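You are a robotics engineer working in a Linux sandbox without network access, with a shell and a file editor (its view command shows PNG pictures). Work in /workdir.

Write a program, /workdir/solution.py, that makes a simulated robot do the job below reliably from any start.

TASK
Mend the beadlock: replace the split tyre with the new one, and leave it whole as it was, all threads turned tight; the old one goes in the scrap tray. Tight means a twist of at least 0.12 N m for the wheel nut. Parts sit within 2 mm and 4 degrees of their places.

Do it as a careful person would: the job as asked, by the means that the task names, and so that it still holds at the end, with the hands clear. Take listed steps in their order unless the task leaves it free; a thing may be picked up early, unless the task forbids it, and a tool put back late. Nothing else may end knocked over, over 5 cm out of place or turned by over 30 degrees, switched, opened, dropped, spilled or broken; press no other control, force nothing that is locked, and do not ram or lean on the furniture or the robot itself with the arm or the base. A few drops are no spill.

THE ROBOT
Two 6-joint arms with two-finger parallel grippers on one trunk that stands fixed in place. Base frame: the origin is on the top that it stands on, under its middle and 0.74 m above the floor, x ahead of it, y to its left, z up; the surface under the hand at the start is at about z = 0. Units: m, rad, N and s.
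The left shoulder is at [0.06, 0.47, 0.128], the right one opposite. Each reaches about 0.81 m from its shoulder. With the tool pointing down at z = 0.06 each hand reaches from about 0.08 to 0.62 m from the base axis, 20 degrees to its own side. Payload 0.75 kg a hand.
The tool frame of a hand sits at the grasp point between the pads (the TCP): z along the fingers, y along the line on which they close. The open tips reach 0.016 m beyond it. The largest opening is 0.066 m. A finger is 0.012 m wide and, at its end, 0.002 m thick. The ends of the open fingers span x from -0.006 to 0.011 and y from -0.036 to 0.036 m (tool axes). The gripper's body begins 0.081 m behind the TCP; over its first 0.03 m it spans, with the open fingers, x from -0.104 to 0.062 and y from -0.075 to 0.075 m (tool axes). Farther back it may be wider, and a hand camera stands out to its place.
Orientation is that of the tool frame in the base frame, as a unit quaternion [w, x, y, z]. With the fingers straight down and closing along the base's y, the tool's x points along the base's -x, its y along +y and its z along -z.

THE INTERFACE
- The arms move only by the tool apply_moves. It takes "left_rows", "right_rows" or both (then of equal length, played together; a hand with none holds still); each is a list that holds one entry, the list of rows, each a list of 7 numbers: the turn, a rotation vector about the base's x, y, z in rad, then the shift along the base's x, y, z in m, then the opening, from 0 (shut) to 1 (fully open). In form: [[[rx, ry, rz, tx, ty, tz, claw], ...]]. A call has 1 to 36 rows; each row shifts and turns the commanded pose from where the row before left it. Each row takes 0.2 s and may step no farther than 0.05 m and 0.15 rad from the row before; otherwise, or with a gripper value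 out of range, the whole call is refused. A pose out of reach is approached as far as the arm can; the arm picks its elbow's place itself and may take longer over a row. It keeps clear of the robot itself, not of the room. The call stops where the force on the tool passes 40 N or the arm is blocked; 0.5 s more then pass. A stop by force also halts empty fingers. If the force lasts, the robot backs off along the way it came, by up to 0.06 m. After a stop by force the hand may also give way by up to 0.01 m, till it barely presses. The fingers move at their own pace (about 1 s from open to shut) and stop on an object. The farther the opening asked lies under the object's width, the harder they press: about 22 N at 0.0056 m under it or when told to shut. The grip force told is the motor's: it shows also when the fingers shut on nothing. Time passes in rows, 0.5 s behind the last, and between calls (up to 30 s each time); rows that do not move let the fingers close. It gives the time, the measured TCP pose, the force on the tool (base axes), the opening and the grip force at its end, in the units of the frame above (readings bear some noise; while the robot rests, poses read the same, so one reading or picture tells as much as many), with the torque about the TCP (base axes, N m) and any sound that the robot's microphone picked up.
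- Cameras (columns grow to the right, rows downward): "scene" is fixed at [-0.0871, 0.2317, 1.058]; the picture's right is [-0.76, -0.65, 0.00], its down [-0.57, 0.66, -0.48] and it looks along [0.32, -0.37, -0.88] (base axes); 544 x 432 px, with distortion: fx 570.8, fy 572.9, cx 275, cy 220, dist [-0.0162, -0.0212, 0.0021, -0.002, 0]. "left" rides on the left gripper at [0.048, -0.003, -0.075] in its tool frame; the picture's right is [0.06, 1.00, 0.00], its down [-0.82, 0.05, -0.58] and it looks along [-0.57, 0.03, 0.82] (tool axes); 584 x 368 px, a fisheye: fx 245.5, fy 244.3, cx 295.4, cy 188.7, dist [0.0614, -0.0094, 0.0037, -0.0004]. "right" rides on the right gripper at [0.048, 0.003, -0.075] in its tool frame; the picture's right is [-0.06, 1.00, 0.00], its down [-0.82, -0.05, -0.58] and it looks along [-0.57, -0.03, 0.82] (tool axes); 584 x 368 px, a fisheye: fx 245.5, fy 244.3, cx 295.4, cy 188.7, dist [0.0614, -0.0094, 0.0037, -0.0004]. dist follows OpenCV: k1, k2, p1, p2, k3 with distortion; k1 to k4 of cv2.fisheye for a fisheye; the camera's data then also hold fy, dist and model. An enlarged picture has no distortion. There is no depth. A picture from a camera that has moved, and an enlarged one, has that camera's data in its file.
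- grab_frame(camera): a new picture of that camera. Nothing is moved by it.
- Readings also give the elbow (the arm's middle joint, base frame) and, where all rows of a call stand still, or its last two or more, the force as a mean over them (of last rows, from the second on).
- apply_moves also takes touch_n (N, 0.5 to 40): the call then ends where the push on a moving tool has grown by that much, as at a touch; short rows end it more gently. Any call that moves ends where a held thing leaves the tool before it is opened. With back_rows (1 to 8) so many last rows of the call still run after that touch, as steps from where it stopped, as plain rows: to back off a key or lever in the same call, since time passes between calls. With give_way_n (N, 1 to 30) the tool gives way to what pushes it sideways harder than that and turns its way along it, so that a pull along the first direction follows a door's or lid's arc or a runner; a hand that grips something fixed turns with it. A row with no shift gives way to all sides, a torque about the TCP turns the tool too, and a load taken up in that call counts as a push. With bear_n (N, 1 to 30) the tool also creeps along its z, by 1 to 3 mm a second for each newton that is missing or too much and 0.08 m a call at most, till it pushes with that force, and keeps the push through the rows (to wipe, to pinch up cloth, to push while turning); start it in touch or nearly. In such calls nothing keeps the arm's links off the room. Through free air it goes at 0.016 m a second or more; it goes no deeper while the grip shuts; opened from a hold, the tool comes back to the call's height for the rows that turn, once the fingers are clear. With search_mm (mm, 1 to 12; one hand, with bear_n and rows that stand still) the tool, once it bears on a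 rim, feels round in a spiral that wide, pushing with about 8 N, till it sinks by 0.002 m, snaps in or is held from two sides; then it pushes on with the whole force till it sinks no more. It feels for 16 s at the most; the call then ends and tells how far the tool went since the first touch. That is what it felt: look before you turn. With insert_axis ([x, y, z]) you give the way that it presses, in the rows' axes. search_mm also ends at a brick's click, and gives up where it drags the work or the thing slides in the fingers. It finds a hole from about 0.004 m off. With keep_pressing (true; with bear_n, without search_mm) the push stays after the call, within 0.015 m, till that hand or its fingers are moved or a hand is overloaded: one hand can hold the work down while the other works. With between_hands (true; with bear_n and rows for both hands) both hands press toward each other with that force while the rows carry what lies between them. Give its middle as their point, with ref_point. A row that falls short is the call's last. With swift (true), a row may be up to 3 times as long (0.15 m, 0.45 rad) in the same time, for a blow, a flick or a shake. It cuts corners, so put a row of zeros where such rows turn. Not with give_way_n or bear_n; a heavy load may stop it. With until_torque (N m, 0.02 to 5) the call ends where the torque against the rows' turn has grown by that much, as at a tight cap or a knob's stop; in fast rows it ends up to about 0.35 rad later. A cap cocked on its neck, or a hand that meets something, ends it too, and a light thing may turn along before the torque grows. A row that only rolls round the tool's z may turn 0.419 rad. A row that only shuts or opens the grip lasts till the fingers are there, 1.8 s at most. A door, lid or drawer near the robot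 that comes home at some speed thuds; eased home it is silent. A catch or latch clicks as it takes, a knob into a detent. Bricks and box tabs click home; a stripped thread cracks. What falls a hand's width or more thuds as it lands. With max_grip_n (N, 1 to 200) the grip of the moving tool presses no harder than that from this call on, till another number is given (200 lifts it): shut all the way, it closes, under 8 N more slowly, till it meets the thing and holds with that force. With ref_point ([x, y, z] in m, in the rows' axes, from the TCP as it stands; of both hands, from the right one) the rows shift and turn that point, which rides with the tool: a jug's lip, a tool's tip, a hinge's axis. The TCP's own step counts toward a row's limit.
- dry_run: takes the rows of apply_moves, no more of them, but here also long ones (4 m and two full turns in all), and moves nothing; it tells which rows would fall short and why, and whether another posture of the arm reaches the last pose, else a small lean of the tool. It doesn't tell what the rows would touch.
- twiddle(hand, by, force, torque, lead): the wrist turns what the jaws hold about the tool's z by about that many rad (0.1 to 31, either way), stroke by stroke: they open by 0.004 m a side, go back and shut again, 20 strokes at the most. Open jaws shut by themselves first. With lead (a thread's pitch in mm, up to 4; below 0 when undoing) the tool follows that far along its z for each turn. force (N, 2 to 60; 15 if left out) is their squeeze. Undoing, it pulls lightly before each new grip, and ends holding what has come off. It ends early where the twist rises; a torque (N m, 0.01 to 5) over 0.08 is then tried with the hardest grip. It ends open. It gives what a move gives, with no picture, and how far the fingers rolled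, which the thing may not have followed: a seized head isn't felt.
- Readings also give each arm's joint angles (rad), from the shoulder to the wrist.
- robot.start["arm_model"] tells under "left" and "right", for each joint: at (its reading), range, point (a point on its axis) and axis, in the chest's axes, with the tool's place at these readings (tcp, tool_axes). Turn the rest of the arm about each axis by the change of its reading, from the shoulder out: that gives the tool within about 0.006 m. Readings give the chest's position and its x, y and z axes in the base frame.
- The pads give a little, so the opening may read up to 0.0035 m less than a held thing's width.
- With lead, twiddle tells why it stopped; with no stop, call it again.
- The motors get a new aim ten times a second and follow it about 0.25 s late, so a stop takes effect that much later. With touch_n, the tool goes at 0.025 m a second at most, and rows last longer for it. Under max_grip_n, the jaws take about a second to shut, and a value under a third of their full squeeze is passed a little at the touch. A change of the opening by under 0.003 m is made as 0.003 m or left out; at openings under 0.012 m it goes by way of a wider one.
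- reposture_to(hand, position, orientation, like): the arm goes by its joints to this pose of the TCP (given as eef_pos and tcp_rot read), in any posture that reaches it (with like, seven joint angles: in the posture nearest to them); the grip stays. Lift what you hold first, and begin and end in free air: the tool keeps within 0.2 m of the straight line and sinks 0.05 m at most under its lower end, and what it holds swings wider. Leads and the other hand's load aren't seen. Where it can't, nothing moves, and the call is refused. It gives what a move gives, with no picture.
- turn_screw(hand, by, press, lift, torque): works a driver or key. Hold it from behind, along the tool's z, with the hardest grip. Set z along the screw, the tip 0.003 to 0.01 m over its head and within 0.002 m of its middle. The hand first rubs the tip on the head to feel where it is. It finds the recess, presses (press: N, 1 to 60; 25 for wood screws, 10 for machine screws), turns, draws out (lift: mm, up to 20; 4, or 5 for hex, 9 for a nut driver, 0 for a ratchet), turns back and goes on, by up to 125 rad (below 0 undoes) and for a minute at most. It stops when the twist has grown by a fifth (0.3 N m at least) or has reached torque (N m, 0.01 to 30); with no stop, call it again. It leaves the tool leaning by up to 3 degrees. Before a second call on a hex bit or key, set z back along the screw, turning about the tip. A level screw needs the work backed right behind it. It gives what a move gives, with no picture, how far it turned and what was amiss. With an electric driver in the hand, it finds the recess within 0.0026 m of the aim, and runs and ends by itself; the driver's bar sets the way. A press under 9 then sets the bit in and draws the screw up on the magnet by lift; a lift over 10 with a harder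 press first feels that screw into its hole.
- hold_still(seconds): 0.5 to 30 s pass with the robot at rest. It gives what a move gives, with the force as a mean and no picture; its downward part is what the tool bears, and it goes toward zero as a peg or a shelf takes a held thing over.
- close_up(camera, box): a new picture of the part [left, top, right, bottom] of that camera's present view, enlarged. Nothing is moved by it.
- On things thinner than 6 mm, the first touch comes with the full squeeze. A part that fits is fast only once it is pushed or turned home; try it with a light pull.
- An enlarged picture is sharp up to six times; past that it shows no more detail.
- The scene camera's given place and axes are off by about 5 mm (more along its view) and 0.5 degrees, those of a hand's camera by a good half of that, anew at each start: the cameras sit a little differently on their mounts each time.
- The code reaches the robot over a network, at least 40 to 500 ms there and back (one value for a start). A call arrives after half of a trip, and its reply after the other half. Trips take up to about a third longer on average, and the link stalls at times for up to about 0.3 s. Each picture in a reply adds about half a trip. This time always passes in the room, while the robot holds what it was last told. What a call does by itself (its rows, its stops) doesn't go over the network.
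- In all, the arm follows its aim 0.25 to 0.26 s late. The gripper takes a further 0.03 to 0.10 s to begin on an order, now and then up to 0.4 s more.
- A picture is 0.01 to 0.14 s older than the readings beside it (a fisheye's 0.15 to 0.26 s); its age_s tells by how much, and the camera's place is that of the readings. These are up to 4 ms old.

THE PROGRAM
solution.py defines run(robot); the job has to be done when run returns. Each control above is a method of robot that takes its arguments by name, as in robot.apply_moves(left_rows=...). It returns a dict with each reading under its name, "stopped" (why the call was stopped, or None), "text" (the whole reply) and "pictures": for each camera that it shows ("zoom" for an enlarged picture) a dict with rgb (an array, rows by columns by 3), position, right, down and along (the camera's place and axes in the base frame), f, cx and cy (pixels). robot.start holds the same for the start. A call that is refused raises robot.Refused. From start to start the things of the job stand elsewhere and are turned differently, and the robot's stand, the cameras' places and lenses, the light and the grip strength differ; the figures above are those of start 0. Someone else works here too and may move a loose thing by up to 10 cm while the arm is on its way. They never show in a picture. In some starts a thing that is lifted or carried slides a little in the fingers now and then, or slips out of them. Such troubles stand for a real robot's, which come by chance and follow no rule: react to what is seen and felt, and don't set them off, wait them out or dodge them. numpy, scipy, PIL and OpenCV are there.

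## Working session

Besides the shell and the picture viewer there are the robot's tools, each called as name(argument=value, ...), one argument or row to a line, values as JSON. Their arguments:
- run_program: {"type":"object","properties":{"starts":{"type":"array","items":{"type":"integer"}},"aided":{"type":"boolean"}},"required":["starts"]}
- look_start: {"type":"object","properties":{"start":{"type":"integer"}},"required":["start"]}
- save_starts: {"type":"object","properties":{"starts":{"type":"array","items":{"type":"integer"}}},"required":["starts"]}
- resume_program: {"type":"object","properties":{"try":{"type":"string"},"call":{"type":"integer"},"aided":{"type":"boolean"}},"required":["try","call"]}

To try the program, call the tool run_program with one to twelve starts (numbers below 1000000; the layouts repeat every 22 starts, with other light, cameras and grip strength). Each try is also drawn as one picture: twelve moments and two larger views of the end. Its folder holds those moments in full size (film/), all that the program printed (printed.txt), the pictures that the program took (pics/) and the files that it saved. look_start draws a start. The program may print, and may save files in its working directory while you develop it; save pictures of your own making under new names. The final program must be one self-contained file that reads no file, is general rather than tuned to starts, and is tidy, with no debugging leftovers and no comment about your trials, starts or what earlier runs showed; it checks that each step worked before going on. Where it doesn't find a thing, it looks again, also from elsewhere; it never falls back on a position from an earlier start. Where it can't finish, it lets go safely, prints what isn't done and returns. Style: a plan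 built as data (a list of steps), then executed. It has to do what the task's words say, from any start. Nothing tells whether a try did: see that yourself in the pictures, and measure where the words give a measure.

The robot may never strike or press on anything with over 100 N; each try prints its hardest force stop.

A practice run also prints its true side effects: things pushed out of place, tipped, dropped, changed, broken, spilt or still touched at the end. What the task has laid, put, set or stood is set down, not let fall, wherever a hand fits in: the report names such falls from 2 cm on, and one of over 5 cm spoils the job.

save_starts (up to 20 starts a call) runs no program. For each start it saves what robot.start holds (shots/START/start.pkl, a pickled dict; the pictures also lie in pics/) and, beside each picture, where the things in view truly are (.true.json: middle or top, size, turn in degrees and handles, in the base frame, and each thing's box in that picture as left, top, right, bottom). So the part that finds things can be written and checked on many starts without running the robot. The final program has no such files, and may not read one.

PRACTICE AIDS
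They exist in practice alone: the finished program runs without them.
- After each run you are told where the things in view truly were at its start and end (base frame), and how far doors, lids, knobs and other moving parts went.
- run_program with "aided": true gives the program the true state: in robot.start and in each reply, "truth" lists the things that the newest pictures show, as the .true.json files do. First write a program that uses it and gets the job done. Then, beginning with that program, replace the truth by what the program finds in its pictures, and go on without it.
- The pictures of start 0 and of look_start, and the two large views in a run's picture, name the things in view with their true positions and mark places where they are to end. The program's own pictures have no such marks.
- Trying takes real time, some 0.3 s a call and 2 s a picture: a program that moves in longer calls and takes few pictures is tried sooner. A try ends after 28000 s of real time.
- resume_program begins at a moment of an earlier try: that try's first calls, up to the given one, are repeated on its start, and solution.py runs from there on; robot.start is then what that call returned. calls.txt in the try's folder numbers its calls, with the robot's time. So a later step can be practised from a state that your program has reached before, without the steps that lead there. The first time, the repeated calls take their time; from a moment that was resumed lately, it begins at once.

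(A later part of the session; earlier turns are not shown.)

```bash
cd /workdir && cat src/00_head.py src/10_geometry.py src/20_arm.py src/25_hand.py src/30_camera.py
```

```text
"""Mend the beadlock wheel on its stand, with the right hand and its camera alone.

The hand camera first calibrates the arm on the stand. Nut, face and bead ring then come off and
are set aside, the split tyre goes in the scrap tray, the new tyre and the parts go on, and the
nut is turned tight. Each part is measured before it is gripped, in the fingers, and after it is
let go; a step that has gone wrong is begun again from what the camera shows. PLAN lists the steps.
"""
from functools import partial
from itertools import chain, product
from operator import itemgetter

import cv2
import numpy as np
from scipy.ndimage import minimum_filter1d
from scipy.optimize import least_squares
from scipy.spatial.transform import Rotation

MM = 0.001
DEG = np.pi / 180
UP = np.array([0.0, 0.0, 1.0])


# ---------------------------------------------------------------- geometry

def frame(position=(0, 0, 0), turn=(0, 0, 0)):
    """A 4x4 pose from a position and a rotation vector or matrix."""
    pose = np.eye(4)
    turn = np.asarray(turn, float)
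    pose[:3, :3] = turn if turn.ndim == 2 else cv2.Rodrigues(turn)[0]
    pose[:3, 3] = position
    return pose


def inverse(pose):
    return frame(-pose[:3, :3].T @ pose[:3, 3], pose[:3, :3].T)


def apply(pose, points):
    return np.asarray(points, float) @ pose[:3, :3].T + pose[:3, 3]


def shifted(pose, shift):
    return frame(pose[:3, 3] + shift, pose[:3, :3])


def offset(start, end):
    """Shift and rotation vector, in world axes, that take one pose to another."""
    turn = Rotation.from_matrix(end[:3, :3] @ start[:3, :3].T).as_rotvec()
    return np.r_[end[:3, 3] - start[:3, 3], turn]


def moved(pose, step):
    """The inverse of offset: the pose after that shift and turn."""
    return frame(pose[:3, 3] + step[:3], frame(turn=step[3:])[:3, :3] @ pose[:3, :3])


def hand_down(position, yaw, pitch=0.0):
    """Tool pose with the fingers straight down, or pitched about their closing line, which at yaw 0 is y."""
    return frame(position, (0, 0, yaw)) @ frame(turn=(0, np.pi + pitch, 0))


def yaw_of(tool):
    return np.arctan2(-tool[0, 1], tool[1, 1])


def turn_of(pose):
    return np.arctan2(pose[1, 0], pose[0, 0])


def lean(pose):
    """Angle between the pose's z axis and the vertical, either way up."""
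    return np.arccos(min(1.0, abs(pose[2, 2])))


def tilt(pose):
    """Angle between the pose's z axis and straight up."""
    return np.arccos(np.clip(pose[2, 2], -1, 1))


def wrap(angle, period=2 * np.pi):
    return (angle + period / 2) % period - period / 2


def norm(vector):
    return np.linalg.norm(vector, axis=-1)


def unit(vector):
    return vector / (norm(vector) + 1e-12)


def ramp(value, zero, one):
    return np.clip((value - zero) / (one - zero), 0, 1)


class Chain:
    """The right arm's kinematics, over its six real joints."""
    JOINTS = [0, 1, 3, 4, 5, 6]

    def __init__(self, start):
        model = start["arm_model"]["right"]
        chest = np.array(start["chest position"])
        self.home = np.array(model["at"])[self.JOINTS]
        self.limits = np.array(model["range"])[self.JOINTS]
        self.points = np.array(model["point"])[self.JOINTS] + chest
        self.axes = np.array(model["axis"])[self.JOINTS]
        self.axes /= norm(self.axes)[:, None]
        tool_axes = Rotation.from_matrix(np.array(model["tool_axes"]).T).as_matrix()
        self.tool = frame(np.array(model["tcp"]) + chest, tool_axes)

    def forward(self, q):
        """Tool pose, Jacobian, and the elbow's place."""
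        pose, axes, points = np.eye(4), [], []
        for axis, point, angle in zip(self.axes, self.points, q - self.home):
            axes.append(pose[:3, :3] @ axis)
            points.append(apply(pose, point))
            turn = cv2.Rodrigues(axis * angle)[0]
            pose = pose @ frame(point - turn @ point, turn)
        pose = pose @ self.tool
        axes = np.array(axes)
        return pose, np.vstack([np.cross(axes, pose[:3, 3] - np.array(points)).T, axes.T]), points[2]

    def pose(self, q):
        return self.forward(q)[0]

    def jacobian(self, q):
        return self.forward(q)[1]

    def elbow(self, q):
        return self.forward(q)[2]

    def solve(self, target, q):
        """Joint angles near q that reach the target."""
        for _ in range(40):
            pose, jacobian, _ = self.forward(q)
            error = offset(pose, target)
            if np.abs(error).max() < 1e-6:
                break
            step = np.linalg.solve(jacobian.T @ jacobian + 1e-6 * np.eye(6), jacobian.T @ error)
            q = q + step * min(1.0, 0.3 / np.abs(step).max())
        return q


# ---------------------------------------------------------------- the arm

OPEN_WIDTH = 66 * MM
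TIPS, PADS = np.array([0, 0, 16 * MM]), np.array([3, 0, 9]) * MM
NEAREST_WALL, ELBOW_ROOM = -0.57, 0.08


def opening_for(width):
    return min(OPEN_WIDTH, width + 17.5 * MM)


class Arm:
    """Moves the right hand to true poses.

    Each joint rests anywhere within a friction band round its aim. The band's middle and half
    width are learned while moving; a joint is aimed at the band's edge while it has to move and
    at the middle to rest. `zero` holds the joints' errors as found with the hand camera, `wall`
    the y of the wall on the right, which the elbow has to keep off, and `spare` how much nearer
    to the shoulder than a pose the aims for it may lie.
    """
    HALF_BAND = np.array([2.5, 15, 10, 4, 5, 3]) * 1e-3
    SCATTER = np.array([1.0, 1.5, 1.5, 2, 2.5, 3]) * 1e-3
    LEAST_BEND = np.array([-np.inf, -np.inf, 0.5, -np.inf, 0.3, -np.inf])

    def __init__(self, robot):
        self.robot = robot
        self.chain = Chain(robot.start)
        self.zero, self.wall, self.spare = np.zeros(6), NEAREST_WALL, 7 * MM
        self.limits = np.maximum(self.chain.limits[:, 0] + 0.05, self.LEAST_BEND), self.chain.limits[:, 1] - 0.05
        self.claw = min(1.0, robot.start["right_gripper_width"] / OPEN_WIDTH)
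        self.band = np.stack([np.zeros(6), self.HALF_BAND], axis=1)
        self.doubt = np.array([np.diag([(0.6 * h + 3e-3) ** 2, (0.3 * h) ** 2]) for h in self.HALF_BAND])
        self.read(robot.start)
        self.aim = self.q.copy()

    def read(self, reply):
        """Take in a reply; the tool's pose refines the coarser joint readings."""
        self.reply = reply
        self.width = reply["right_gripper_width"]
        w, x, y, z = reply["right_tcp_rot"]
        told = frame(reply["right_eef_pos"], Rotation.from_quat([x, y, z, w]).as_matrix())
        q = np.array(reply["right_joint angles"])[Chain.JOINTS]
        pose, jacobian, _ = self.chain.forward(q)
        weight = np.array([12, 12, 12, 1, 1, 1.0])
        self.q = q + np.linalg.lstsq(np.vstack([jacobian * weight[:, None], np.eye(6)]),
                                     np.r_[offset(pose, told) * weight, np.zeros(6)], rcond=None)[0]

    @property
    def pose(self):
        return self.chain.pose(self.q + self.zero)

    def joints_for(self, target, near=None):
        return self.chain.solve(target, (self.q if near is None else near) + self.zero) - self.zero

    def elbow_room(self, q):
        return self.chain.elbow(q + self.zero)[1] - self.wall - ELBOW_ROOM

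    def joints_off_wall(self, target, near):
        """Joints for the target; where the elbow would swing back to the wall, the hand leans instead."""
        q = self.joints_for(target, near)
        for angle in np.arange(1, 30) * DEG:
            if self.elbow_room(q) > 0:
                break
            q = self.joints_for(moved(target, angle * np.array([0, 0, 0, -np.sin(q[0]), np.cos(q[0]), 0])), q)
        return q

    def lost_aim(self):
        """The robot has set its aim anew: take the joints to rest in their bands' middles."""
        self.aim = self.q + self.band[:, 0]
        self.doubt[:, 0, 0] += (0.6 * self.HALF_BAND + 2e-3) ** 2

    def row(self, step):
        return [float(v) for v in np.r_[step[3:], step[:3], self.claw]]

    def steps(self, aims):
        poses = [self.chain.pose(aim) for aim in (self.aim, *aims)]
        return list(map(offset, poses, poses[1:]))

    def play(self, aims):
        """Send joint aims as rows; returns why the robot stopped, if it did."""
        rows = []
        for step in self.steps(aims):
            parts = int(max(norm(step[:3]) / 0.049, norm(step[3:]) / 0.148)) + 1
            rows += [self.row(step / parts)] * parts
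        for first in range(0, len(rows), 36):
            self.read(self.robot.apply_moves(right_rows=[rows[first:first + 36]]))
            fell_short = "out of reach" in self.reply["text"]
            self.spare += 3 * MM * fell_short
            if fell_short or self.reply["stopped"]:
                self.lost_aim()
                return self.reply["stopped"] or "the arm fell short"
        self.aim = aims[-1].copy()
        return None

    def line(self, targets, speed):
        """Joint angles, one set a row, along straight lines through the targets.

        The last joint goes the way round that stays within its range.
        """
        path = [self.q]
        for target in targets:
            q = path[-1]
            pose = self.chain.pose(q + self.zero)
            turn = pose[:3, :3].T @ target[:3, :3]
            roll = np.arctan2(turn[1, 0] - turn[0, 1], turn[0, 0] + turn[1, 1])
            step = offset(pose, target @ frame(turn=(0, 0, -roll)))
            ends = q[5], np.clip(wrap(self.joints_for(moved(pose, step), q)[5] + roll), -3.0, 3.0)
            count = int(max(norm(step[:3]) / (0.2 * speed), norm(step[3:]) / 0.12, np.ptp(ends) / 0.13)) + 1
            for share in np.linspace(0, 1, count + 1)[1:]:
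                q = self.joints_off_wall(moved(pose, step * share), q)
                path.append(np.r_[q[:5], np.interp(share, (0, 1), ends)])

    def plan(self, targets, speed):
        """The line through the targets, cut back to the joints' working ranges; None if it runs far beyond them."""
        path = self.line(targets, speed)
        inside = np.vstack([self.q, path[1:].clip(*self.limits)])
        return inside if np.abs(path - inside).max() < 0.25 else None

    def reaches(self, *targets):
        """Whether the hand gets through the poses to the last, clear of the robot itself."""
        path = self.plan(targets, 0.25)
        if path is None or norm(offset(self.chain.pose(path[-1] + self.zero), targets[-1])) > 0.01:
            return False
        inward = -self.spare * np.array([np.cos(path[-1, 0]), np.sin(path[-1, 0]), 0, 0, 0, 0])
        steps = self.steps(path[::-1 - len(path) // 30][::-1]) + [inward]
        return "fall short" not in self.robot.dry_run(right_rows=[[self.row(step) for step in steps]])["text"]

    def follow(self, path, learn=True):
        """Lead the joints along the path against their friction, then let them rest."""
        middle, half = self.band.T
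        steps = np.diff(path, axis=0)
        ahead = path[np.minimum(np.arange(len(steps)) + 4, len(steps))] - path[:-1]
        sense = np.zeros_like(steps)
        for k in range(len(steps)):
            before = sense[k - 1] if k else np.zeros(6)
            travel = ahead[k] if k else np.where(np.abs(ahead[0]) > 4e-4, ahead[0], 0)
            sense[k] = np.where(np.abs(travel) > 4e-4, np.sign(travel), before)
        aims = [path[0] + middle + 0.8 * half * sense[0]]
        aims += list(path[1:] + middle + half * sense)
        aims += [aims[-1]] * 2 + [path[-1] + middle]
        stopped = self.play(aims)
        if learn and not stopped:
            self.learn(path, sense[-1])
        return stopped

    def learn(self, path, sense):
        """A Kalman step on each joint's band from how far it fell short."""
        travel = np.abs(np.diff(path, axis=0)).sum(axis=0).max()
        for j in np.flatnonzero(sense):
            self.doubt[j] += np.diag([1.0, 0.3]) * ((0.02 * travel) ** 2 + 0.5e-3 ** 2)
            edge = np.array([1.0, sense[j]])
            short = path[-1, j] - self.q[j]
            if short * sense[j] > 0 and abs(self.q[j] - path[0, j]) < 0.3 * abs(path[-1, j] - path[0, j]):
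                short += sense[j] * (0.08 * self.band[j, 1] + 0.5e-3)
            gain = self.doubt[j] @ edge / (edge @ self.doubt[j] @ edge + self.SCATTER[j] ** 2)
            self.band[j] += gain * short
            self.band[j, 1] = np.clip(self.band[j, 1], 0.3 * self.HALF_BAND[j], 2.2 * self.HALF_BAND[j])
            self.doubt[j] -= np.outer(gain, edge @ self.doubt[j])

    def move(self, *targets, speed=0.15, learn=True):
        path = self.plan(targets, speed)
        return "that is out of the arm's reach" if path is None else self.follow(path, learn)

    def settle(self, target, within=0.4 * MM, tries=5):
        """Small moves till the fingertips are that near their place; returns the miss."""
        for attempt in range(tries + 1):
            error = offset(self.pose, target)
            miss = apply(target, TIPS) - apply(self.pose, TIPS)
            askew = norm(error[3:5]) > 0.6 * DEG or abs(error[5]) > 1.2 * DEG
            if attempt == tries or (norm(miss * (1, 1, 0.6)) < within and not askew):
                break
            if askew:
                goal = self.joints_for(target)
            else:
                jacobian = self.chain.jacobian(self.q + self.zero)
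                goal = self.q + np.r_[np.linalg.solve(jacobian[:3, :3], miss), 0, 0, 0]
            if self.follow(np.array([self.q, goal])):
                break
        return norm(miss)

    def wriggle(self, target):
        """A short move, kept up while the last joint turns to and fro, so that a part on a rim slides in."""
        twist = 0.14 * np.array([0, 0, 0, 1, 2, 1, 0, -1, -2, -1, 0])
        path = self.q + np.outer(np.minimum(np.arange(len(twist)) / 2, 1), self.joints_for(target) - self.q)
        path[:, 5] += twist
        return self.follow(path, learn=False)

    def roll(self, turn, rise=0.0):
        """Turn the last joint, clockwise from above, while the other joints only give a slight rise."""
        step = np.linalg.solve(self.chain.jacobian(self.q), np.r_[UP * rise, 0, 0, 0])
        step[5] = turn
        return self.play(self.aim + np.outer(np.linspace(0, 1, int(abs(turn) / 0.145) + 2)[1:], step))

    def grip(self, width):
        self.claw = float(width / OPEN_WIDTH)
        self.play([self.aim])
        return self.width

    def release(self):
        self.grip(opening_for(self.width))


# ---------------------------------------------------------------- the hand's shape

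def half_spaces(rows):
    """Rows (a, b, c, d) that mean a x + b y + c z <= d, in mm, scaled to distances in m."""
    rows = np.array(rows, float)
    return rows / norm(rows[:, :3])[:, None] * (1, 1, 1, MM)


def box(low, high):
    return half_spaces(np.c_[np.r_[-np.eye(3), np.eye(3)], np.r_[np.negative(low), high]])


def finger(side, width, closing_to=None):
    """One finger as a wedge in the tool's frame, with the room that it sweeps as it closes."""
    inner, outer = np.array([width if closing_to is None else closing_to, width]) / 2 / MM
    return half_spaces([(0, -side, 0, -inner), (0, side, 0.49, outer + 10.4), (1, 0, 0.19, 11.7),
                        (-1, 0, 0.37, 6.9), (0, 0, 1, 16), (0, 0, -1, 81)])


BODY, CAMERA = box((-104, -75, -300), (64, 75, -81)), box((25, -25, -300), (72, 25, -63))
# The corners that come nearest to the table when the hand leans; those of body and camera with a margin.
HAND_CORNERS = MM * np.array([(x, side * y, z) for side in (1, -1) for x, y, z in
                              ((-1.5, 35, 16), (9, 35, 16), (-110, 80, -75), (70, 80, -75), (78, 30, -57))])


def behind(planes, points, eye, margin):
    """Which points a convex body hides from the eye."""
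    here = planes[:, 3] + margin - points @ planes[:, :3].T
    there = planes[:, 3] + margin - planes[:, :3] @ eye
    share = here / (here - there + 1e-12)
    enter = np.where(here < 0, np.where(there > 0, share, 2), 0).max(axis=1)
    leave = np.where((there < 0) & (here >= 0), share, 1).min(axis=1)
    return enter < leave


def clearance(tool, width, obstacles, closing_to=0.0):
    """How far the fingers and the gripper's body stay from a cloud of points."""
    points = apply(inverse(tool), obstacles)
    shapes = finger(1, width, closing_to), finger(-1, width, closing_to), BODY, CAMERA
    return min((points @ planes[:, :3].T - planes[:, 3]).max(axis=1).min(initial=1.0) for planes in shapes)


# ---------------------------------------------------------------- pictures

class Picture:
    """A picture of the hand camera: its lens, the camera's `pose`, and the hand that it was taken with."""

    def __init__(self, data):
        self.rgb = data["rgb"]
        self.focal = np.array([data["f"], data.get("fy", data["f"])])
        self.centre = np.array([data["cx"], data["cy"]])
        self.fisheye = np.array(data["dist"], float) if data.get("model") == "fisheye" else None
        axes = np.array([data["right"], data["down"], data["along"]]).T
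        self.pose = frame(data["position"], Rotation.from_matrix(axes).as_matrix())
        self.smooth = cv2.GaussianBlur(self.rgb.astype(np.float32), (0, 0), 0.8)
        self.cast = np.zeros(3)
        self.joints, self.tool, self.width = None, None, OPEN_WIDTH

    def project(self, points):
        """Pixels of world points; points that the lens can't see land far outside."""
        x, y, z = np.moveaxis(apply(inverse(self.pose), points), -1, 0)
        radius = np.hypot(x, y) + 1e-12
        angle = np.arctan2(radius, z)
        if self.fisheye is None:
            scale = 1 / np.maximum(z, 1e-6)
        else:
            scale = angle * np.polyval([*self.fisheye[::-1], 1], angle ** 2) / radius
        pixels = np.stack([x * scale, y * scale], -1) * self.focal + self.centre
        return np.where((angle < 1.05)[..., None], pixels, -9e3)

    def shows(self, pixels, margin=1):
        height, width = self.rgb.shape[:2]
        return ((pixels >= margin) & (pixels <= (width - 1 - margin, height - 1 - margin))).all(axis=-1)

    def in_sight(self, points, bodies=(), margin=0.7 * MM):
        """Which points lie in the picture, hidden neither by a finger nor by one of the (thing, pose) bodies."""
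        seen = self.shows(self.project(points), 4)
        for thing, pose in bodies:
            seen &= ~thing.hides(pose, points, self.pose[:3, 3], 2 * margin)
        if self.tool is not None:
            local, eye = (apply(inverse(self.tool), p) for p in (points, self.pose[:3, 3]))
            for side in (1, -1):
                seen &= ~behind(finger(side, self.width), local, eye, margin)
        return seen

    def sample(self, pixels):
        """Colours at a grid (rows by columns by 2) of pixels."""
        return cv2.remap(self.smooth, pixels.astype(np.float32), None, cv2.INTER_LINEAR,
                         borderMode=cv2.BORDER_REPLICATE)

    def tones(self, colours):
        """Redness, blueness and lightness, on log scales on which the wooden top is zero."""
        red, green, blue = np.moveaxis(np.log(colours + 4.0), -1, 0)
        tones = np.stack([red - green, blue - green, np.log(colours.mean(axis=-1) + 4.0)], -1)
        return np.moveaxis(tones - self.cast, -1, 0)


MATERIALS = {
    "blue": lambda r, b, l: ramp(b - r, 0.7, 0.95) * ramp(-r, 0.25, 0.4),
    "wood": lambda r, b, l: ramp(abs(b - r), 0.34, 0.2) * ramp(abs(r), 0.25, 0.15) * ramp(l, -1.2, -0.9),
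    "red": lambda r, b, l: ramp(r, 0.2, 0.38) * ramp(b, -0.3, -0.12),
    "orange": lambda r, b, l: ramp(r, 0.15, 0.3) * ramp(b, -0.15, -0.4),
    "yellow": lambda r, b, l: ramp(b, -0.15, -0.35) * ramp(r, 0.2, 0.1),
    "white": lambda r, b, l: ramp(b - r, 0.2, 0.3) * ramp(b - r, 0.85, 0.7) * ramp(l, -0.5, -0.1),
    "grey": lambda r, b, l: ramp(b - r, 0.12, 0.24) * ramp(b - r, 0.85, 0.7) * ramp(l, -1.2, -0.9),
    "black": lambda r, b, l: ramp(l, -0.45, -0.75) * ramp(abs(b - r - 0.4), 0.55, 0.4),
    "any": lambda r, b, l: np.ones_like(r),
}


def likeness(materials, tones):
    """How much the tones look like one of the materials, or with '-' in front like none of them."""
    value = np.max([MATERIALS[name](*tones) for name in materials.lstrip("-").split()], axis=0)
    return 1 - value if materials.startswith("-") else value
```

run_program(
  starts=[212,213,214,215,216,217,218,219,220,221,222,223],
)

```text
start 212: the program ran to its end; ended at 869 s after 461 calls; force stops 0; side effects: none; picture: runs/048_start212/film.png
truly, at the start (base frame, m): new tyre middle [0.112, -0.281, 0.013], turned 146.0 degrees; bead ring middle [0.197, -0.3, 0.069], turned -90.0 degrees; spoked wheel face middle [0.197, -0.3, 0.08], turned -90.0 degrees; wheel nut middle [0.197, -0.3, 0.094], turned -90.0 degrees; split tyre middle [0.197, -0.3, 0.052], turned -90.0 degrees; scrap tray top [0.176, -0.11, 0.004], turned -115.0 degrees; wiring chart middle [0.456, 0.33, 0.133], turned -90.0 degrees; wheel leaflet middle [0.411, -0.161, 0.133], turned -83.0 degrees; white plug middle [0.189, 0.279, 0.005], turned -90.0 degrees; blue plug middle [0.189, 0.221, 0.006], turned -90.0 degrees
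truly, at the end (base frame, m): new tyre middle [0.198, -0.3, 0.052], turned 145.0 degrees; bead ring middle [0.197, -0.3, 0.069], turned -92.0 degrees; spoked wheel face middle [0.197, -0.301, 0.08], turned -88.0 degrees; wheel nut middle [0.197, -0.3, 0.094], turned -157.0 degrees; split tyre middle [0.175, -0.109, 0.017], turned -90.0 degrees; scrap tray top [0.176, -0.11, 0.004], turned -115.0 degrees; scrap tray middle [0.176, -0.11, 0.015], turned -115.0 degrees; wiring chart middle [0.456, 0.33, 0.133], turned -90.0 degrees; wheel leaflet middle [0.411, -0.161, 0.133], turned -83.0 degrees; white plug middle [0.189, 0.279, 0.005], turned -90.0 degrees; red plug middle [0.189, 0.059, 0.006], turned -90.0 degrees; red lead middle [0.092, 0.085, 0.003]; blue plug middle [0.189, 0.221, 0.006], turned -90.0 degrees; red plug middle [0.189, 0.111, 0.006], turned -90.0 degrees
The beadlock is mended.

start 213: the program ran to its end; ended at 858 s after 470 calls; force stops 0; side effects: none; picture: runs/048_start213/film.png
truly, at the start (base frame, m): new tyre middle [0.209, -0.178, 0.013], turned -12.0 degrees; bead ring middle [0.347, -0.2, 0.069], turned -90.0 degrees; spoked wheel face middle [0.347, -0.2, 0.08], turned -90.0 degrees; wheel nut middle [0.347, -0.2, 0.094], turned -90.0 degrees; split tyre middle [0.347, -0.2, 0.052], turned -90.0 degrees; scrap tray top [0.319, -0.037, 0.004], turned -58.0 degrees; wiring chart middle [0.606, 0.43, 0.133], turned -90.0 degrees; white plug middle [0.339, 0.379, 0.005], turned -90.0 degrees; blue plug middle [0.339, 0.321, 0.006], turned -90.0 degrees; blue plug middle [0.339, 0.269, 0.006], turned -90.0 degrees; blue lead middle [0.242, 0.295, 0.003]; red plug middle [0.339, 0.211, 0.006],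 turned -90.0 degrees; red plug middle [0.339, 0.159, 0.006], turned -90.0 degrees; red lead middle [0.242, 0.185, 0.003]; scrap tray middle [0.319, -0.037, 0.015], turned -58.0 degrees
truly, at the end (base frame, m): new tyre middle [0.347, -0.199, 0.052], turned -13.0 degrees; bead ring middle [0.347, -0.2, 0.069], turned -94.0 degrees; spoked wheel face middle [0.348, -0.2, 0.08], turned -92.0 degrees; wheel nut middle [0.347, -0.2, 0.094], turned 165.0 degrees; split tyre middle [0.319, -0.037, 0.017], turned -90.0 degrees; scrap tray top [0.319, -0.037, 0.004], turned -58.0 degrees; wiring chart middle [0.606, 0.43, 0.133], turned -90.0 degrees; white plug middle [0.339, 0.379, 0.005], turned -90.0 degrees; blue plug middle [0.339, 0.321, 0.006], turned -90.0 degrees; blue plug middle [0.339, 0.269, 0.006], turned -90.0 degrees; blue lead middle [0.242, 0.295, 0.003]; red plug middle [0.339, 0.211, 0.006], turned -90.0 degrees; scrap tray middle [0.319, -0.037, 0.015], turned -58.0 degrees; red plug middle [0.339, 0.159, 0.006], turned -90.0 degrees; red lead middle [0.242, 0.185, 0.003]
The beadlock is mended.

start 214: the program ran to its end; ended at 812 s after 448 calls; force stops 0; side effects: none; picture: runs/048_start214/film.png
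truly, at the start (base frame, m): new tyre middle [0.352, -0.323, 0.013], turned 139.0 degrees; bead ring middle [0.347, -0.2, 0.069], turned -90.0 degrees; spoked wheel face middle [0.347, -0.2, 0.08], turned -90.0 degrees; wheel nut middle [0.347, -0.2, 0.094], turned -90.0 degrees; split tyre middle [0.347, -0.2, 0.052], turned -90.0 degrees; scrap tray top [0.237, -0.107, 0.004], turned -91.0 degrees; white plug middle [0.339, 0.379, 0.005], turned -90.0 degrees; blue plug middle [0.339, 0.321, 0.006], turned -90.0 degrees; blue lead middle [0.242, 0.295, 0.003]; blue plug middle [0.339, 0.269, 0.006], turned -90.0 degrees; wiring chart middle [0.606, 0.43, 0.133], turned -90.0 degrees; red plug middle [0.339, 0.211, 0.006], turned -90.0 degrees; red lead middle [0.242, 0.185, 0.003]; red plug middle [0.339, 0.159, 0.006], turned -90.0 degrees
truly, at the end (base frame, m): new tyre middle [0.347, -0.199, 0.052], turned 140.0 degrees; bead ring middle [0.347, -0.2, 0.069], turned -92.0 degrees; spoked wheel face middle [0.348, -0.2, 0.08], turned -89.0 degrees; wheel nut middle [0.347, -0.2, 0.094], turned -148.0 degrees; split tyre middle [0.237, -0.106, 0.017], turned -91.0 degrees; scrap tray top [0.238, -0.107, 0.004], turned -91.0 degrees; scrap tray middle [0.238, -0.107, 0.015], turned -91.0 degrees; white plug middle [0.339, 0.379, 0.005], turned -90.0 degrees; blue plug middle [0.339, 0.321, 0.006], turned -90.0 degrees; blue lead middle [0.242, 0.295, 0.003]; blue plug middle [0.339, 0.269, 0.006], turned -90.0 degrees; wiring chart middle [0.606, 0.43, 0.133], turned -90.0 degrees; red plug middle [0.339, 0.211, 0.006], turned -90.0 degrees; red lead middle [0.242, 0.185, 0.003]; red plug middle [0.339, 0.159, 0.006], turned -90.0 degrees
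The beadlock is mended.

start 215: the program ran to its end; ended at 837 s after 463 calls; force stops 0; side effects: none; picture: runs/048_start215/film.png
truly, at the start (base frame, m): new tyre middle [0.203, -0.33, 0.013], turned -8.0 degrees; bead ring middle [0.347, -0.3, 0.069], turned -90.0 degrees; spoked wheel face middle [0.347, -0.3, 0.08], turned -90.0 degrees; wheel nut middle [0.347, -0.3, 0.094], turned -90.0 degrees; split tyre middle [0.347, -0.3, 0.052], turned -90.0 degrees; scrap tray top [0.257, -0.125, 0.004], turned -125.0 degrees; wiring chart middle [0.606, 0.33, 0.133], turned -90.0 degrees; white plug middle [0.339, 0.279, 0.005], turned -90.0 degrees; scrap tray middle [0.257, -0.125, 0.015], turned -125.0 degrees; blue plug middle [0.339, 0.221, 0.006], turned -90.0 degrees; wheel leaflet middle [0.612, -0.168, 0.133], turned -93.0 degrees; blue plug middle [0.339, 0.169, 0.006], turned -90.0 degrees; blue lead middle [0.242, 0.195, 0.003]
truly, at the end (base frame, m): new tyre middle [0.347, -0.299, 0.052], turned -9.0 degrees; bead ring middle [0.348, -0.3, 0.069], turned -92.0 degrees; spoked wheel face middle [0.348, -0.3, 0.08], turned -90.0 degrees; wheel nut middle [0.347, -0.3, 0.094], turned -176.0 degrees; split tyre middle [0.258, -0.124, 0.017], turned -89.0 degrees; scrap tray top [0.257, -0.125, 0.004], turned -125.0 degrees; wiring chart middle [0.606, 0.33, 0.133], turned -90.0 degrees; scrap tray middle [0.257, -0.125, 0.015], turned -125.0 degrees; white plug middle [0.339, 0.279, 0.005], turned -90.0 degrees; blue plug middle [0.339, 0.221, 0.006], turned -90.0 degrees; blue plug middle [0.339, 0.169, 0.006], turned -90.0 degrees; blue lead middle [0.242, 0.195, 0.003]; red lead middle [0.242, 0.085, 0.003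]; red plug middle [0.339, 0.059, 0.006], turned -90.0 degrees
The beadlock is mended.

start 216: the program ran to its end; ended at 934 s after 533 calls; force stops 0; side effects: none; picture: runs/048_start216/film.png
truly, at the start (base frame, m): new tyre middle [0.081, -0.323, 0.013], turned -30.0 degrees; bead ring middle [0.197, -0.25, 0.069], turned -90.0 degrees; spoked wheel face middle [0.197, -0.25, 0.08], turned -90.0 degrees; wheel nut middle [0.197, -0.25, 0.094], turned -90.0 degrees; split tyre middle [0.197, -0.25, 0.052], turned -90.0 degrees; scrap tray top [0.154, -0.073, 0.004], turned -90.0 degrees; wiring chart middle [0.456, 0.38, 0.133], turned -90.0 degrees; wheel leaflet middle [0.417, -0.313, 0.133], turned -102.0 degrees; white plug middle [0.189, 0.329, 0.005], turned -90.0 degrees; blue plug middle [0.189, 0.271, 0.006], turned -90.0 degrees; blue plug middle [0.189, 0.219, 0.006], turned -90.0 degrees; scrap tray middle [0.154, -0.073, 0.015], turned -90.0 degrees; red plug middle [0.189, 0.161, 0.006], turned -90.0 degrees
truly, at the end (base frame, m): new tyre middle [0.198, -0.25, 0.052], turned -112.0 degrees; bead ring middle [0.198, -0.249, 0.069], turned -92.0 degrees; spoked wheel face middle [0.197, -0.25, 0.08], turned -29.0 degrees; wheel nut middle [0.197, -0.25, 0.094], turned 133.0 degrees; split tyre middle [0.152, -0.072, 0.017], turned -90.0 degrees; scrap tray top [0.154, -0.073, 0.004], turned -90.0 degrees; wiring chart middle [0.456, 0.38, 0.133], turned -90.0 degrees; scrap tray middle [0.154, -0.073, 0.015], turned -90.0 degrees; white plug middle [0.189, 0.329, 0.005], turned -90.0 degrees; wheel leaflet middle [0.417, -0.313, 0.133], turned -102.0 degrees; blue plug middle [0.189, 0.271, 0.006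], turned -90.0 degrees; blue plug middle [0.189, 0.219, 0.006], turned -90.0 degrees; red plug middle [0.189, 0.109, 0.006], turned -90.0 degrees; red plug middle [0.189, 0.161, 0.006], turned -90.0 degrees; red lead middle [0.092, 0.135, 0.003]
put on the face: the wheel face isn't between the fingers
The beadlock is mended.

start 217: the program ran to its end; ended at 910 s after 467 calls; force stops 0; side effects: none; picture: runs/048_start217/film.png
truly, at the start (base frame, m): new tyre middle [0.402, -0.348, 0.013], turned 49.0 degrees; bead ring middle [0.347, -0.25, 0.069], turned -90.0 degrees; spoked wheel face middle [0.347, -0.25, 0.08], turned -90.0 degrees; wheel nut middle [0.347, -0.25, 0.094], turned -90.0 degrees; split tyre middle [0.347, -0.25, 0.052], turned -90.0 degrees; scrap tray top [0.268, -0.07, 0.004], turned -122.0 degrees; wiring chart middle [0.606, 0.38, 0.133], turned -90.0 degrees; white plug middle [0.339, 0.329, 0.005], turned -90.0 degrees; blue plug middle [0.339, 0.271, 0.006], turned -90.0 degrees; blue plug middle [0.339, 0.219, 0.006], turned -90.0 degrees; blue lead middle [0.242, 0.245, 0.003]; red plug middle [0.339, 0.161, 0.006], turned -90.0 degrees; scrap tray middle [0.268, -0.07, 0.015], turned -122.0 degrees; wheel leaflet middle [0.611, -0.172, 0.133], turned -89.0 degrees
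truly, at the end (base frame, m): new tyre middle [0.347, -0.249, 0.052], turned 79.0 degrees; bead ring middle [0.348, -0.249, 0.069], turned -93.0 degrees; spoked wheel face middle [0.347, -0.249, 0.08], turned -91.0 degrees; wheel nut middle [0.347, -0.25, 0.094], turned -149.0 degrees; split tyre middle [0.267, -0.068, 0.017], turned -93.0 degrees; scrap tray top [0.268, -0.07, 0.004], turned -122.0 degrees; wiring chart middle [0.606, 0.38, 0.133], turned -90.0 degrees; white plug middle [0.339, 0.329, 0.005], turned -90.0 degrees; scrap tray middle [0.268, -0.07, 0.015], turned -122.0 degrees; blue plug middle [0.339, 0.271, 0.006], turned -90.0 degrees; blue plug middle [0.339, 0.219, 0.006], turned -90.0 degrees; blue lead middle [0.242, 0.245, 0.003]; red plug middle [0.339, 0.161, 0.006], turned -90.0 degrees
The beadlock is mended.

start 218: the program ran to its end; ended at 1055 s after 466 calls; force stops 0; side effects: none; picture: runs/048_start218/film.png
truly, at the start (base frame, m): new tyre middle [0.151, -0.351, 0.013], turned -137.0 degrees; bead ring middle [0.197, -0.25, 0.069], turned -90.0 degrees; spoked wheel face middle [0.197, -0.25, 0.08], turned -90.0 degrees; wheel nut middle [0.197, -0.25, 0.094], turned -90.0 degrees; split tyre middle [0.197, -0.25, 0.052], turned -90.0 degrees; scrap tray top [0.133, -0.11, 0.004], turned -65.0 degrees; wheel leaflet middle [0.442, -0.254, 0.133], turned -101.0 degrees; wiring chart middle [0.456, 0.38, 0.133], turned -90.0 degrees; white plug middle [0.189, 0.329, 0.005], turned -90.0 degrees; blue plug middle [0.189, 0.271, 0.006], turned -90.0 degrees; blue plug middle [0.189, 0.219, 0.006], turned -90.0 degrees; scrap tray middle [0.133, -0.11, 0.015], turned -65.0 degrees; blue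 lead middle [0.092, 0.245, 0.003]
truly, at the end (base frame, m): new tyre middle [0.197, -0.249, 0.052], turned 177.0 degrees; bead ring middle [0.198, -0.25, 0.069], turned -92.0 degrees; spoked wheel face middle [0.197, -0.25, 0.08], turned -91.0 degrees; wheel nut middle [0.197, -0.25, 0.094], turned -160.0 degrees; split tyre middle [0.133, -0.109, 0.017], turned -90.0 degrees; scrap tray top [0.133, -0.11, 0.004], turned -65.0 degrees; wiring chart middle [0.456, 0.38, 0.133], turned -90.0 degrees; scrap tray middle [0.133, -0.11, 0.015], turned -65.0 degrees; white plug middle [0.189, 0.329, 0.005], turned -90.0 degrees; wheel leaflet middle [0.442, -0.254, 0.133], turned -101.0 degrees; blue plug middle [0.189, 0.271, 0.006], turned -90.0 degrees; blue plug middle [0.189, 0.219, 0.006], turned -90.0 degrees; red plug middle [0.189, 0.109, 0.006], turned -90.0 degrees; blue lead middle [0.092, 0.245, 0.003]; red lead middle [0.092, 0.135, 0.003]
The beadlock is mended.

start 219: the program ran to its end; ended at 1017 s after 476 calls; force stops 0; side effects: none; picture: runs/048_start219/film.png
truly, at the start (base frame, m): new tyre middle [0.248, -0.364, 0.013], turned 105.0 degrees; bead ring middle [0.247, -0.25, 0.069], turned -90.0 degrees; spoked wheel face middle [0.247, -0.25, 0.08], turned -90.0 degrees; wheel nut middle [0.247, -0.25, 0.094], turned -90.0 degrees; split tyre middle [0.247, -0.25, 0.052], turned -90.0 degrees; scrap tray top [0.133, -0.101, 0.004], turned -72.0 degrees; wiring chart middle [0.506, 0.38, 0.133], turned -90.0 degrees; wheel leaflet middle [0.495, -0.307, 0.133], turned -88.0 degrees; white plug middle [0.239, 0.329, 0.005], turned -90.0 degrees; blue plug middle [0.239, 0.271, 0.006], turned -90.0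 degrees; blue plug middle [0.239, 0.219, 0.006], turned -90.0 degrees; scrap tray middle [0.133, -0.101, 0.015], turned -72.0 degrees; blue lead middle [0.142, 0.245, 0.003]
truly, at the end (base frame, m): new tyre middle [0.248, -0.25, 0.052], turned 100.0 degrees; bead ring middle [0.247, -0.25, 0.069], turned -90.0 degrees; spoked wheel face middle [0.247, -0.25, 0.08], turned -91.0 degrees; wheel nut middle [0.247, -0.25, 0.094], turned -153.0 degrees; split tyre middle [0.134, -0.1, 0.017], turned -108.0 degrees; scrap tray top [0.133, -0.101, 0.004], turned -72.0 degrees; wiring chart middle [0.506, 0.38, 0.133], turned -90.0 degrees; scrap tray middle [0.133, -0.101, 0.015], turned -72.0 degrees; white plug middle [0.239, 0.329, 0.005], turned -90.0 degrees; blue plug middle [0.239, 0.271, 0.006], turned -90.0 degrees; blue plug middle [0.239, 0.219, 0.006], turned -90.0 degrees; wheel leaflet middle [0.495, -0.307, 0.133], turned -88.0 degrees; red plug middle [0.239, 0.109, 0.006], turned -90.0 degrees; red lead middle [0.142, 0.135, 0.003]; blue lead middle [0.142, 0.245, 0.003]
The beadlock is mended.

start 220: the program ran to its end; ended at 930 s after 489 calls; force stops 0; side effects: none; picture: runs/048_start220/film.png
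truly, at the start (base frame, m): new tyre middle [0.179, -0.24, 0.013], turned -150.0 degrees; bead ring middle [0.347, -0.15, 0.069], turned -90.0 degrees; spoked wheel face middle [0.347, -0.15, 0.08], turned -90.0 degrees; wheel nut middle [0.347, -0.15, 0.094], turned -90.0 degrees; split tyre middle [0.347, -0.15, 0.052], turned -90.0 degrees; scrap tray top [0.226, -0.016, 0.004], turned -92.0 degrees; white plug middle [0.339, 0.429, 0.005], turned -90.0 degrees; wiring chart middle [0.606, 0.48, 0.133], turned -90.0 degrees; blue plug middle [0.339, 0.371, 0.006], turned -90.0 degrees; blue plug middle [0.339, 0.319, 0.006], turned -90.0 degrees; blue lead middle [0.242, 0.345, 0.003]; red plug middle [0.339, 0.261, 0.006], turned -90.0 degrees; red plug middle [0.339, 0.209, 0.006], turned -90.0 degrees; red lead middle [0.242, 0.235, 0.003]; wheel leaflet middle [0.602, -0.112, 0.133], turned -92.0 degrees; scrap tray middle [0.226, -0.016, 0.015], turned -92.0 degrees
truly, at the end (base frame, m): new tyre middle [0.347, -0.15, 0.052], turned -141.0 degrees; bead ring middle [0.347, -0.15, 0.069], turned -92.0 degrees; spoked wheel face middle [0.347, -0.15, 0.08], turned -91.0 degrees; wheel nut middle [0.347, -0.15, 0.094], turned -179.0 degrees; split tyre middle [0.226, -0.018, 0.017], turned -89.0 degrees; scrap tray top [0.226, -0.016, 0.004], turned -92.0 degrees; white plug middle [0.339, 0.429, 0.005], turned -90.0 degrees; wiring chart middle [0.606, 0.48, 0.133], turned -90.0 degrees; blue plug middle [0.339, 0.371, 0.006], turned -90.0 degrees; blue plug middle [0.339, 0.319, 0.006], turned -90.0 degrees; blue lead middle [0.242, 0.345, 0.003]; red plug middle [0.339, 0.261, 0.006], turned -90.0 degrees; scrap tray middle [0.226, -0.016, 0.015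], turned -92.0 degrees; red plug middle [0.339, 0.209, 0.006], turned -90.0 degrees; red lead middle [0.242, 0.235, 0.003]
The beadlock is mended.

start 221: the program ran to its end; ended at 810 s after 462 calls; force stops 0; side effects: none; picture: runs/048_start221/film.png
truly, at the start (base frame, m): new tyre middle [0.403, -0.096, 0.013], turned 144.0 degrees; bead ring middle [0.297, -0.2, 0.069], turned -90.0 degrees; spoked wheel face middle [0.297, -0.2, 0.08], turned -90.0 degrees; wheel nut middle [0.297, -0.2, 0.094], turned -90.0 degrees; split tyre middle [0.297, -0.2, 0.052], turned -90.0 degrees; scrap tray top [0.219, -0.021, 0.004], turned -119.0 degrees; wiring chart middle [0.556, 0.43, 0.133], turned -90.0 degrees; white plug middle [0.289, 0.379, 0.005], turned -90.0 degrees; blue plug middle [0.289, 0.321, 0.006], turned -90.0 degrees; blue plug middle [0.289, 0.269, 0.006], turned -90.0 degrees; blue lead middle [0.192, 0.295, 0.003]; wheel leaflet middle [0.582, -0.205, 0.133], turned -90.0 degrees; red plug middle [0.289, 0.211, 0.006], turned -90.0 degrees; red plug middle [0.289, 0.159, 0.006], turned -90.0 degrees; red lead middle [0.192, 0.185, 0.003]
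truly, at the end (base frame, m): new tyre middle [0.297, -0.2, 0.052], turned 143.0 degrees; bead ring middle [0.297, -0.2, 0.069], turned -92.0 degrees; spoked wheel face middle [0.297, -0.2, 0.08], turned -90.0 degrees; wheel nut middle [0.297, -0.2, 0.094], turned -158.0 degrees; split tyre middle [0.22, -0.021, 0.017], turned -119.0 degrees; scrap tray top [0.219, -0.021, 0.004], turned -119.0 degrees; wiring chart middle [0.556, 0.43, 0.133], turned -90.0 degrees; white plug middle [0.289, 0.379, 0.005], turned -90.0 degrees; blue plug middle [0.289, 0.321, 0.006], turned -90.0 degrees; blue plug middle [0.289, 0.269, 0.006], turned -90.0 degrees; scrap tray middle [0.219, -0.021, 0.015], turned -119.0 degrees; blue lead middle [0.192, 0.295, 0.003]; red plug middle [0.289, 0.211, 0.006], turned -90.0 degrees; red plug middle [0.289, 0.159, 0.006], turned -90.0 degrees; red lead middle [0.192, 0.185, 0.003]
The beadlock is mended.

start 222: the program ran to its end; ended at 1019 s after 492 calls; force stops 0; side effects: none; picture: runs/048_start222/film.png
truly, at the start (base frame, m): new tyre middle [0.293, -0.037, 0.013], turned -173.0 degrees; bead ring middle [0.347, -0.15, 0.069], turned -90.0 degrees; spoked wheel face middle [0.347, -0.15, 0.08], turned -90.0 degrees; wheel nut middle [0.347, -0.15, 0.094], turned -90.0 degrees; split tyre middle [0.347, -0.15, 0.052], turned -90.0 degrees; scrap tray top [0.345, -0.325, 0.004], turned -121.0 degrees; white plug middle [0.339, 0.429, 0.005], turned -90.0 degrees; blue plug middle [0.339, 0.371, 0.006], turned -90.0 degrees; scrap tray middle [0.345, -0.325, 0.015], turned -121.0 degrees; blue lead middle [0.242, 0.345, 0.003]; blue plug middle [0.339, 0.319, 0.006], turned -90.0 degrees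; red plug middle [0.339, 0.261, 0.006], turned -90.0 degrees; wiring chart middle [0.606, 0.48, 0.133], turned -90.0 degrees; red lead middle [0.242, 0.235, 0.003]; red plug middle [0.339, 0.209, 0.006], turned -90.0 degrees; wheel leaflet middle [0.59, -0.204, 0.133], turned -101.0 degrees
truly, at the end (base frame, m): new tyre middle [0.348, -0.15, 0.052], turned -175.0 degrees; bead ring middle [0.348, -0.15, 0.069], turned -91.0 degrees; spoked wheel face middle [0.348, -0.15, 0.08], turned -91.0 degrees; wheel nut middle [0.347, -0.15, 0.094], turned 177.0 degrees; split tyre middle [0.346, -0.325, 0.017], turned -85.0 degrees; scrap tray top [0.345, -0.325, 0.004], turned -121.0 degrees; white plug middle [0.339, 0.429, 0.005], turned -90.0 degrees; blue plug middle [0.339, 0.371, 0.006], turned -90.0 degrees; blue lead middle [0.242, 0.345, 0.003]; blue plug middle [0.339, 0.319, 0.006], turned -90.0 degrees; scrap tray middle [0.345, -0.325, 0.015], turned -121.0 degrees; red plug middle [0.339, 0.261, 0.006], turned -90.0 degrees; wiring chart middle [0.606, 0.48, 0.133], turned -90.0 degrees; red lead middle [0.242, 0.235, 0.003]; red plug middle [0.339, 0.209, 0.006], turned -90.0 degrees
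set the nut aside: no spot on the table stays bare
The beadlock is mended.

start 223: the program ran to its end; ended at 1054 s after 499 calls; force stops 0; side effects: none; picture: runs/048_start223/film.png
truly, at the start (base frame, m): new tyre middle [0.395, -0.335, 0.013], turned -3.0 degrees; bead ring middle [0.347, -0.15, 0.069], turned -90.0 degrees; spoked wheel face middle [0.347, -0.15, 0.08], turned -90.0 degrees; wheel nut middle [0.347, -0.15, 0.094], turned -90.0 degrees; split tyre middle [0.347, -0.15, 0.052], turned -90.0 degrees; scrap tray top [0.253, -0.02, 0.004], turned -74.0 degrees; white plug middle [0.339, 0.429, 0.005], turned -90.0 degrees; wiring chart middle [0.606, 0.48, 0.133], turned -90.0 degrees; blue plug middle [0.339, 0.371, 0.006], turned -90.0 degrees; blue plug middle [0.339, 0.319, 0.006], turned -90.0 degrees; blue lead middle [0.242, 0.345, 0.003]; wheel leaflet middle [0.581, -0.169, 0.133], turned -89.0 degrees; red plug middle [0.339, 0.261, 0.006], turned -90.0 degrees; red plug middle [0.339, 0.209, 0.006], turned -90.0 degrees; red lead middle [0.242, 0.235, 0.003]
truly, at the end (base frame, m): new tyre middle [0.347, -0.15, 0.052], turned -4.0 degrees; bead ring middle [0.347, -0.15, 0.069], turned -91.0 degrees; spoked wheel face middle [0.347, -0.15, 0.08], turned -91.0 degrees; wheel nut middle [0.347, -0.15, 0.094], turned 164.0 degrees; split tyre middle [0.252, -0.019, 0.017], turned -90.0 degrees; scrap tray top [0.253, -0.02, 0.004], turned -74.0 degrees; wiring chart middle [0.606, 0.48, 0.133], turned -90.0 degrees; white plug middle [0.339, 0.429, 0.005], turned -90.0 degrees; blue plug middle [0.339, 0.371, 0.006], turned -90.0 degrees; blue plug middle [0.339, 0.319, 0.006], turned -90.0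 degrees; blue lead middle [0.242, 0.345, 0.003]; red plug middle [0.339, 0.261, 0.006], turned -90.0 degrees; scrap tray middle [0.253, -0.02, 0.015], turned -74.0 degrees; red plug middle [0.339, 0.209, 0.006], turned -90.0 degrees; red lead middle [0.242, 0.235, 0.003]
The beadlock is mended.
```

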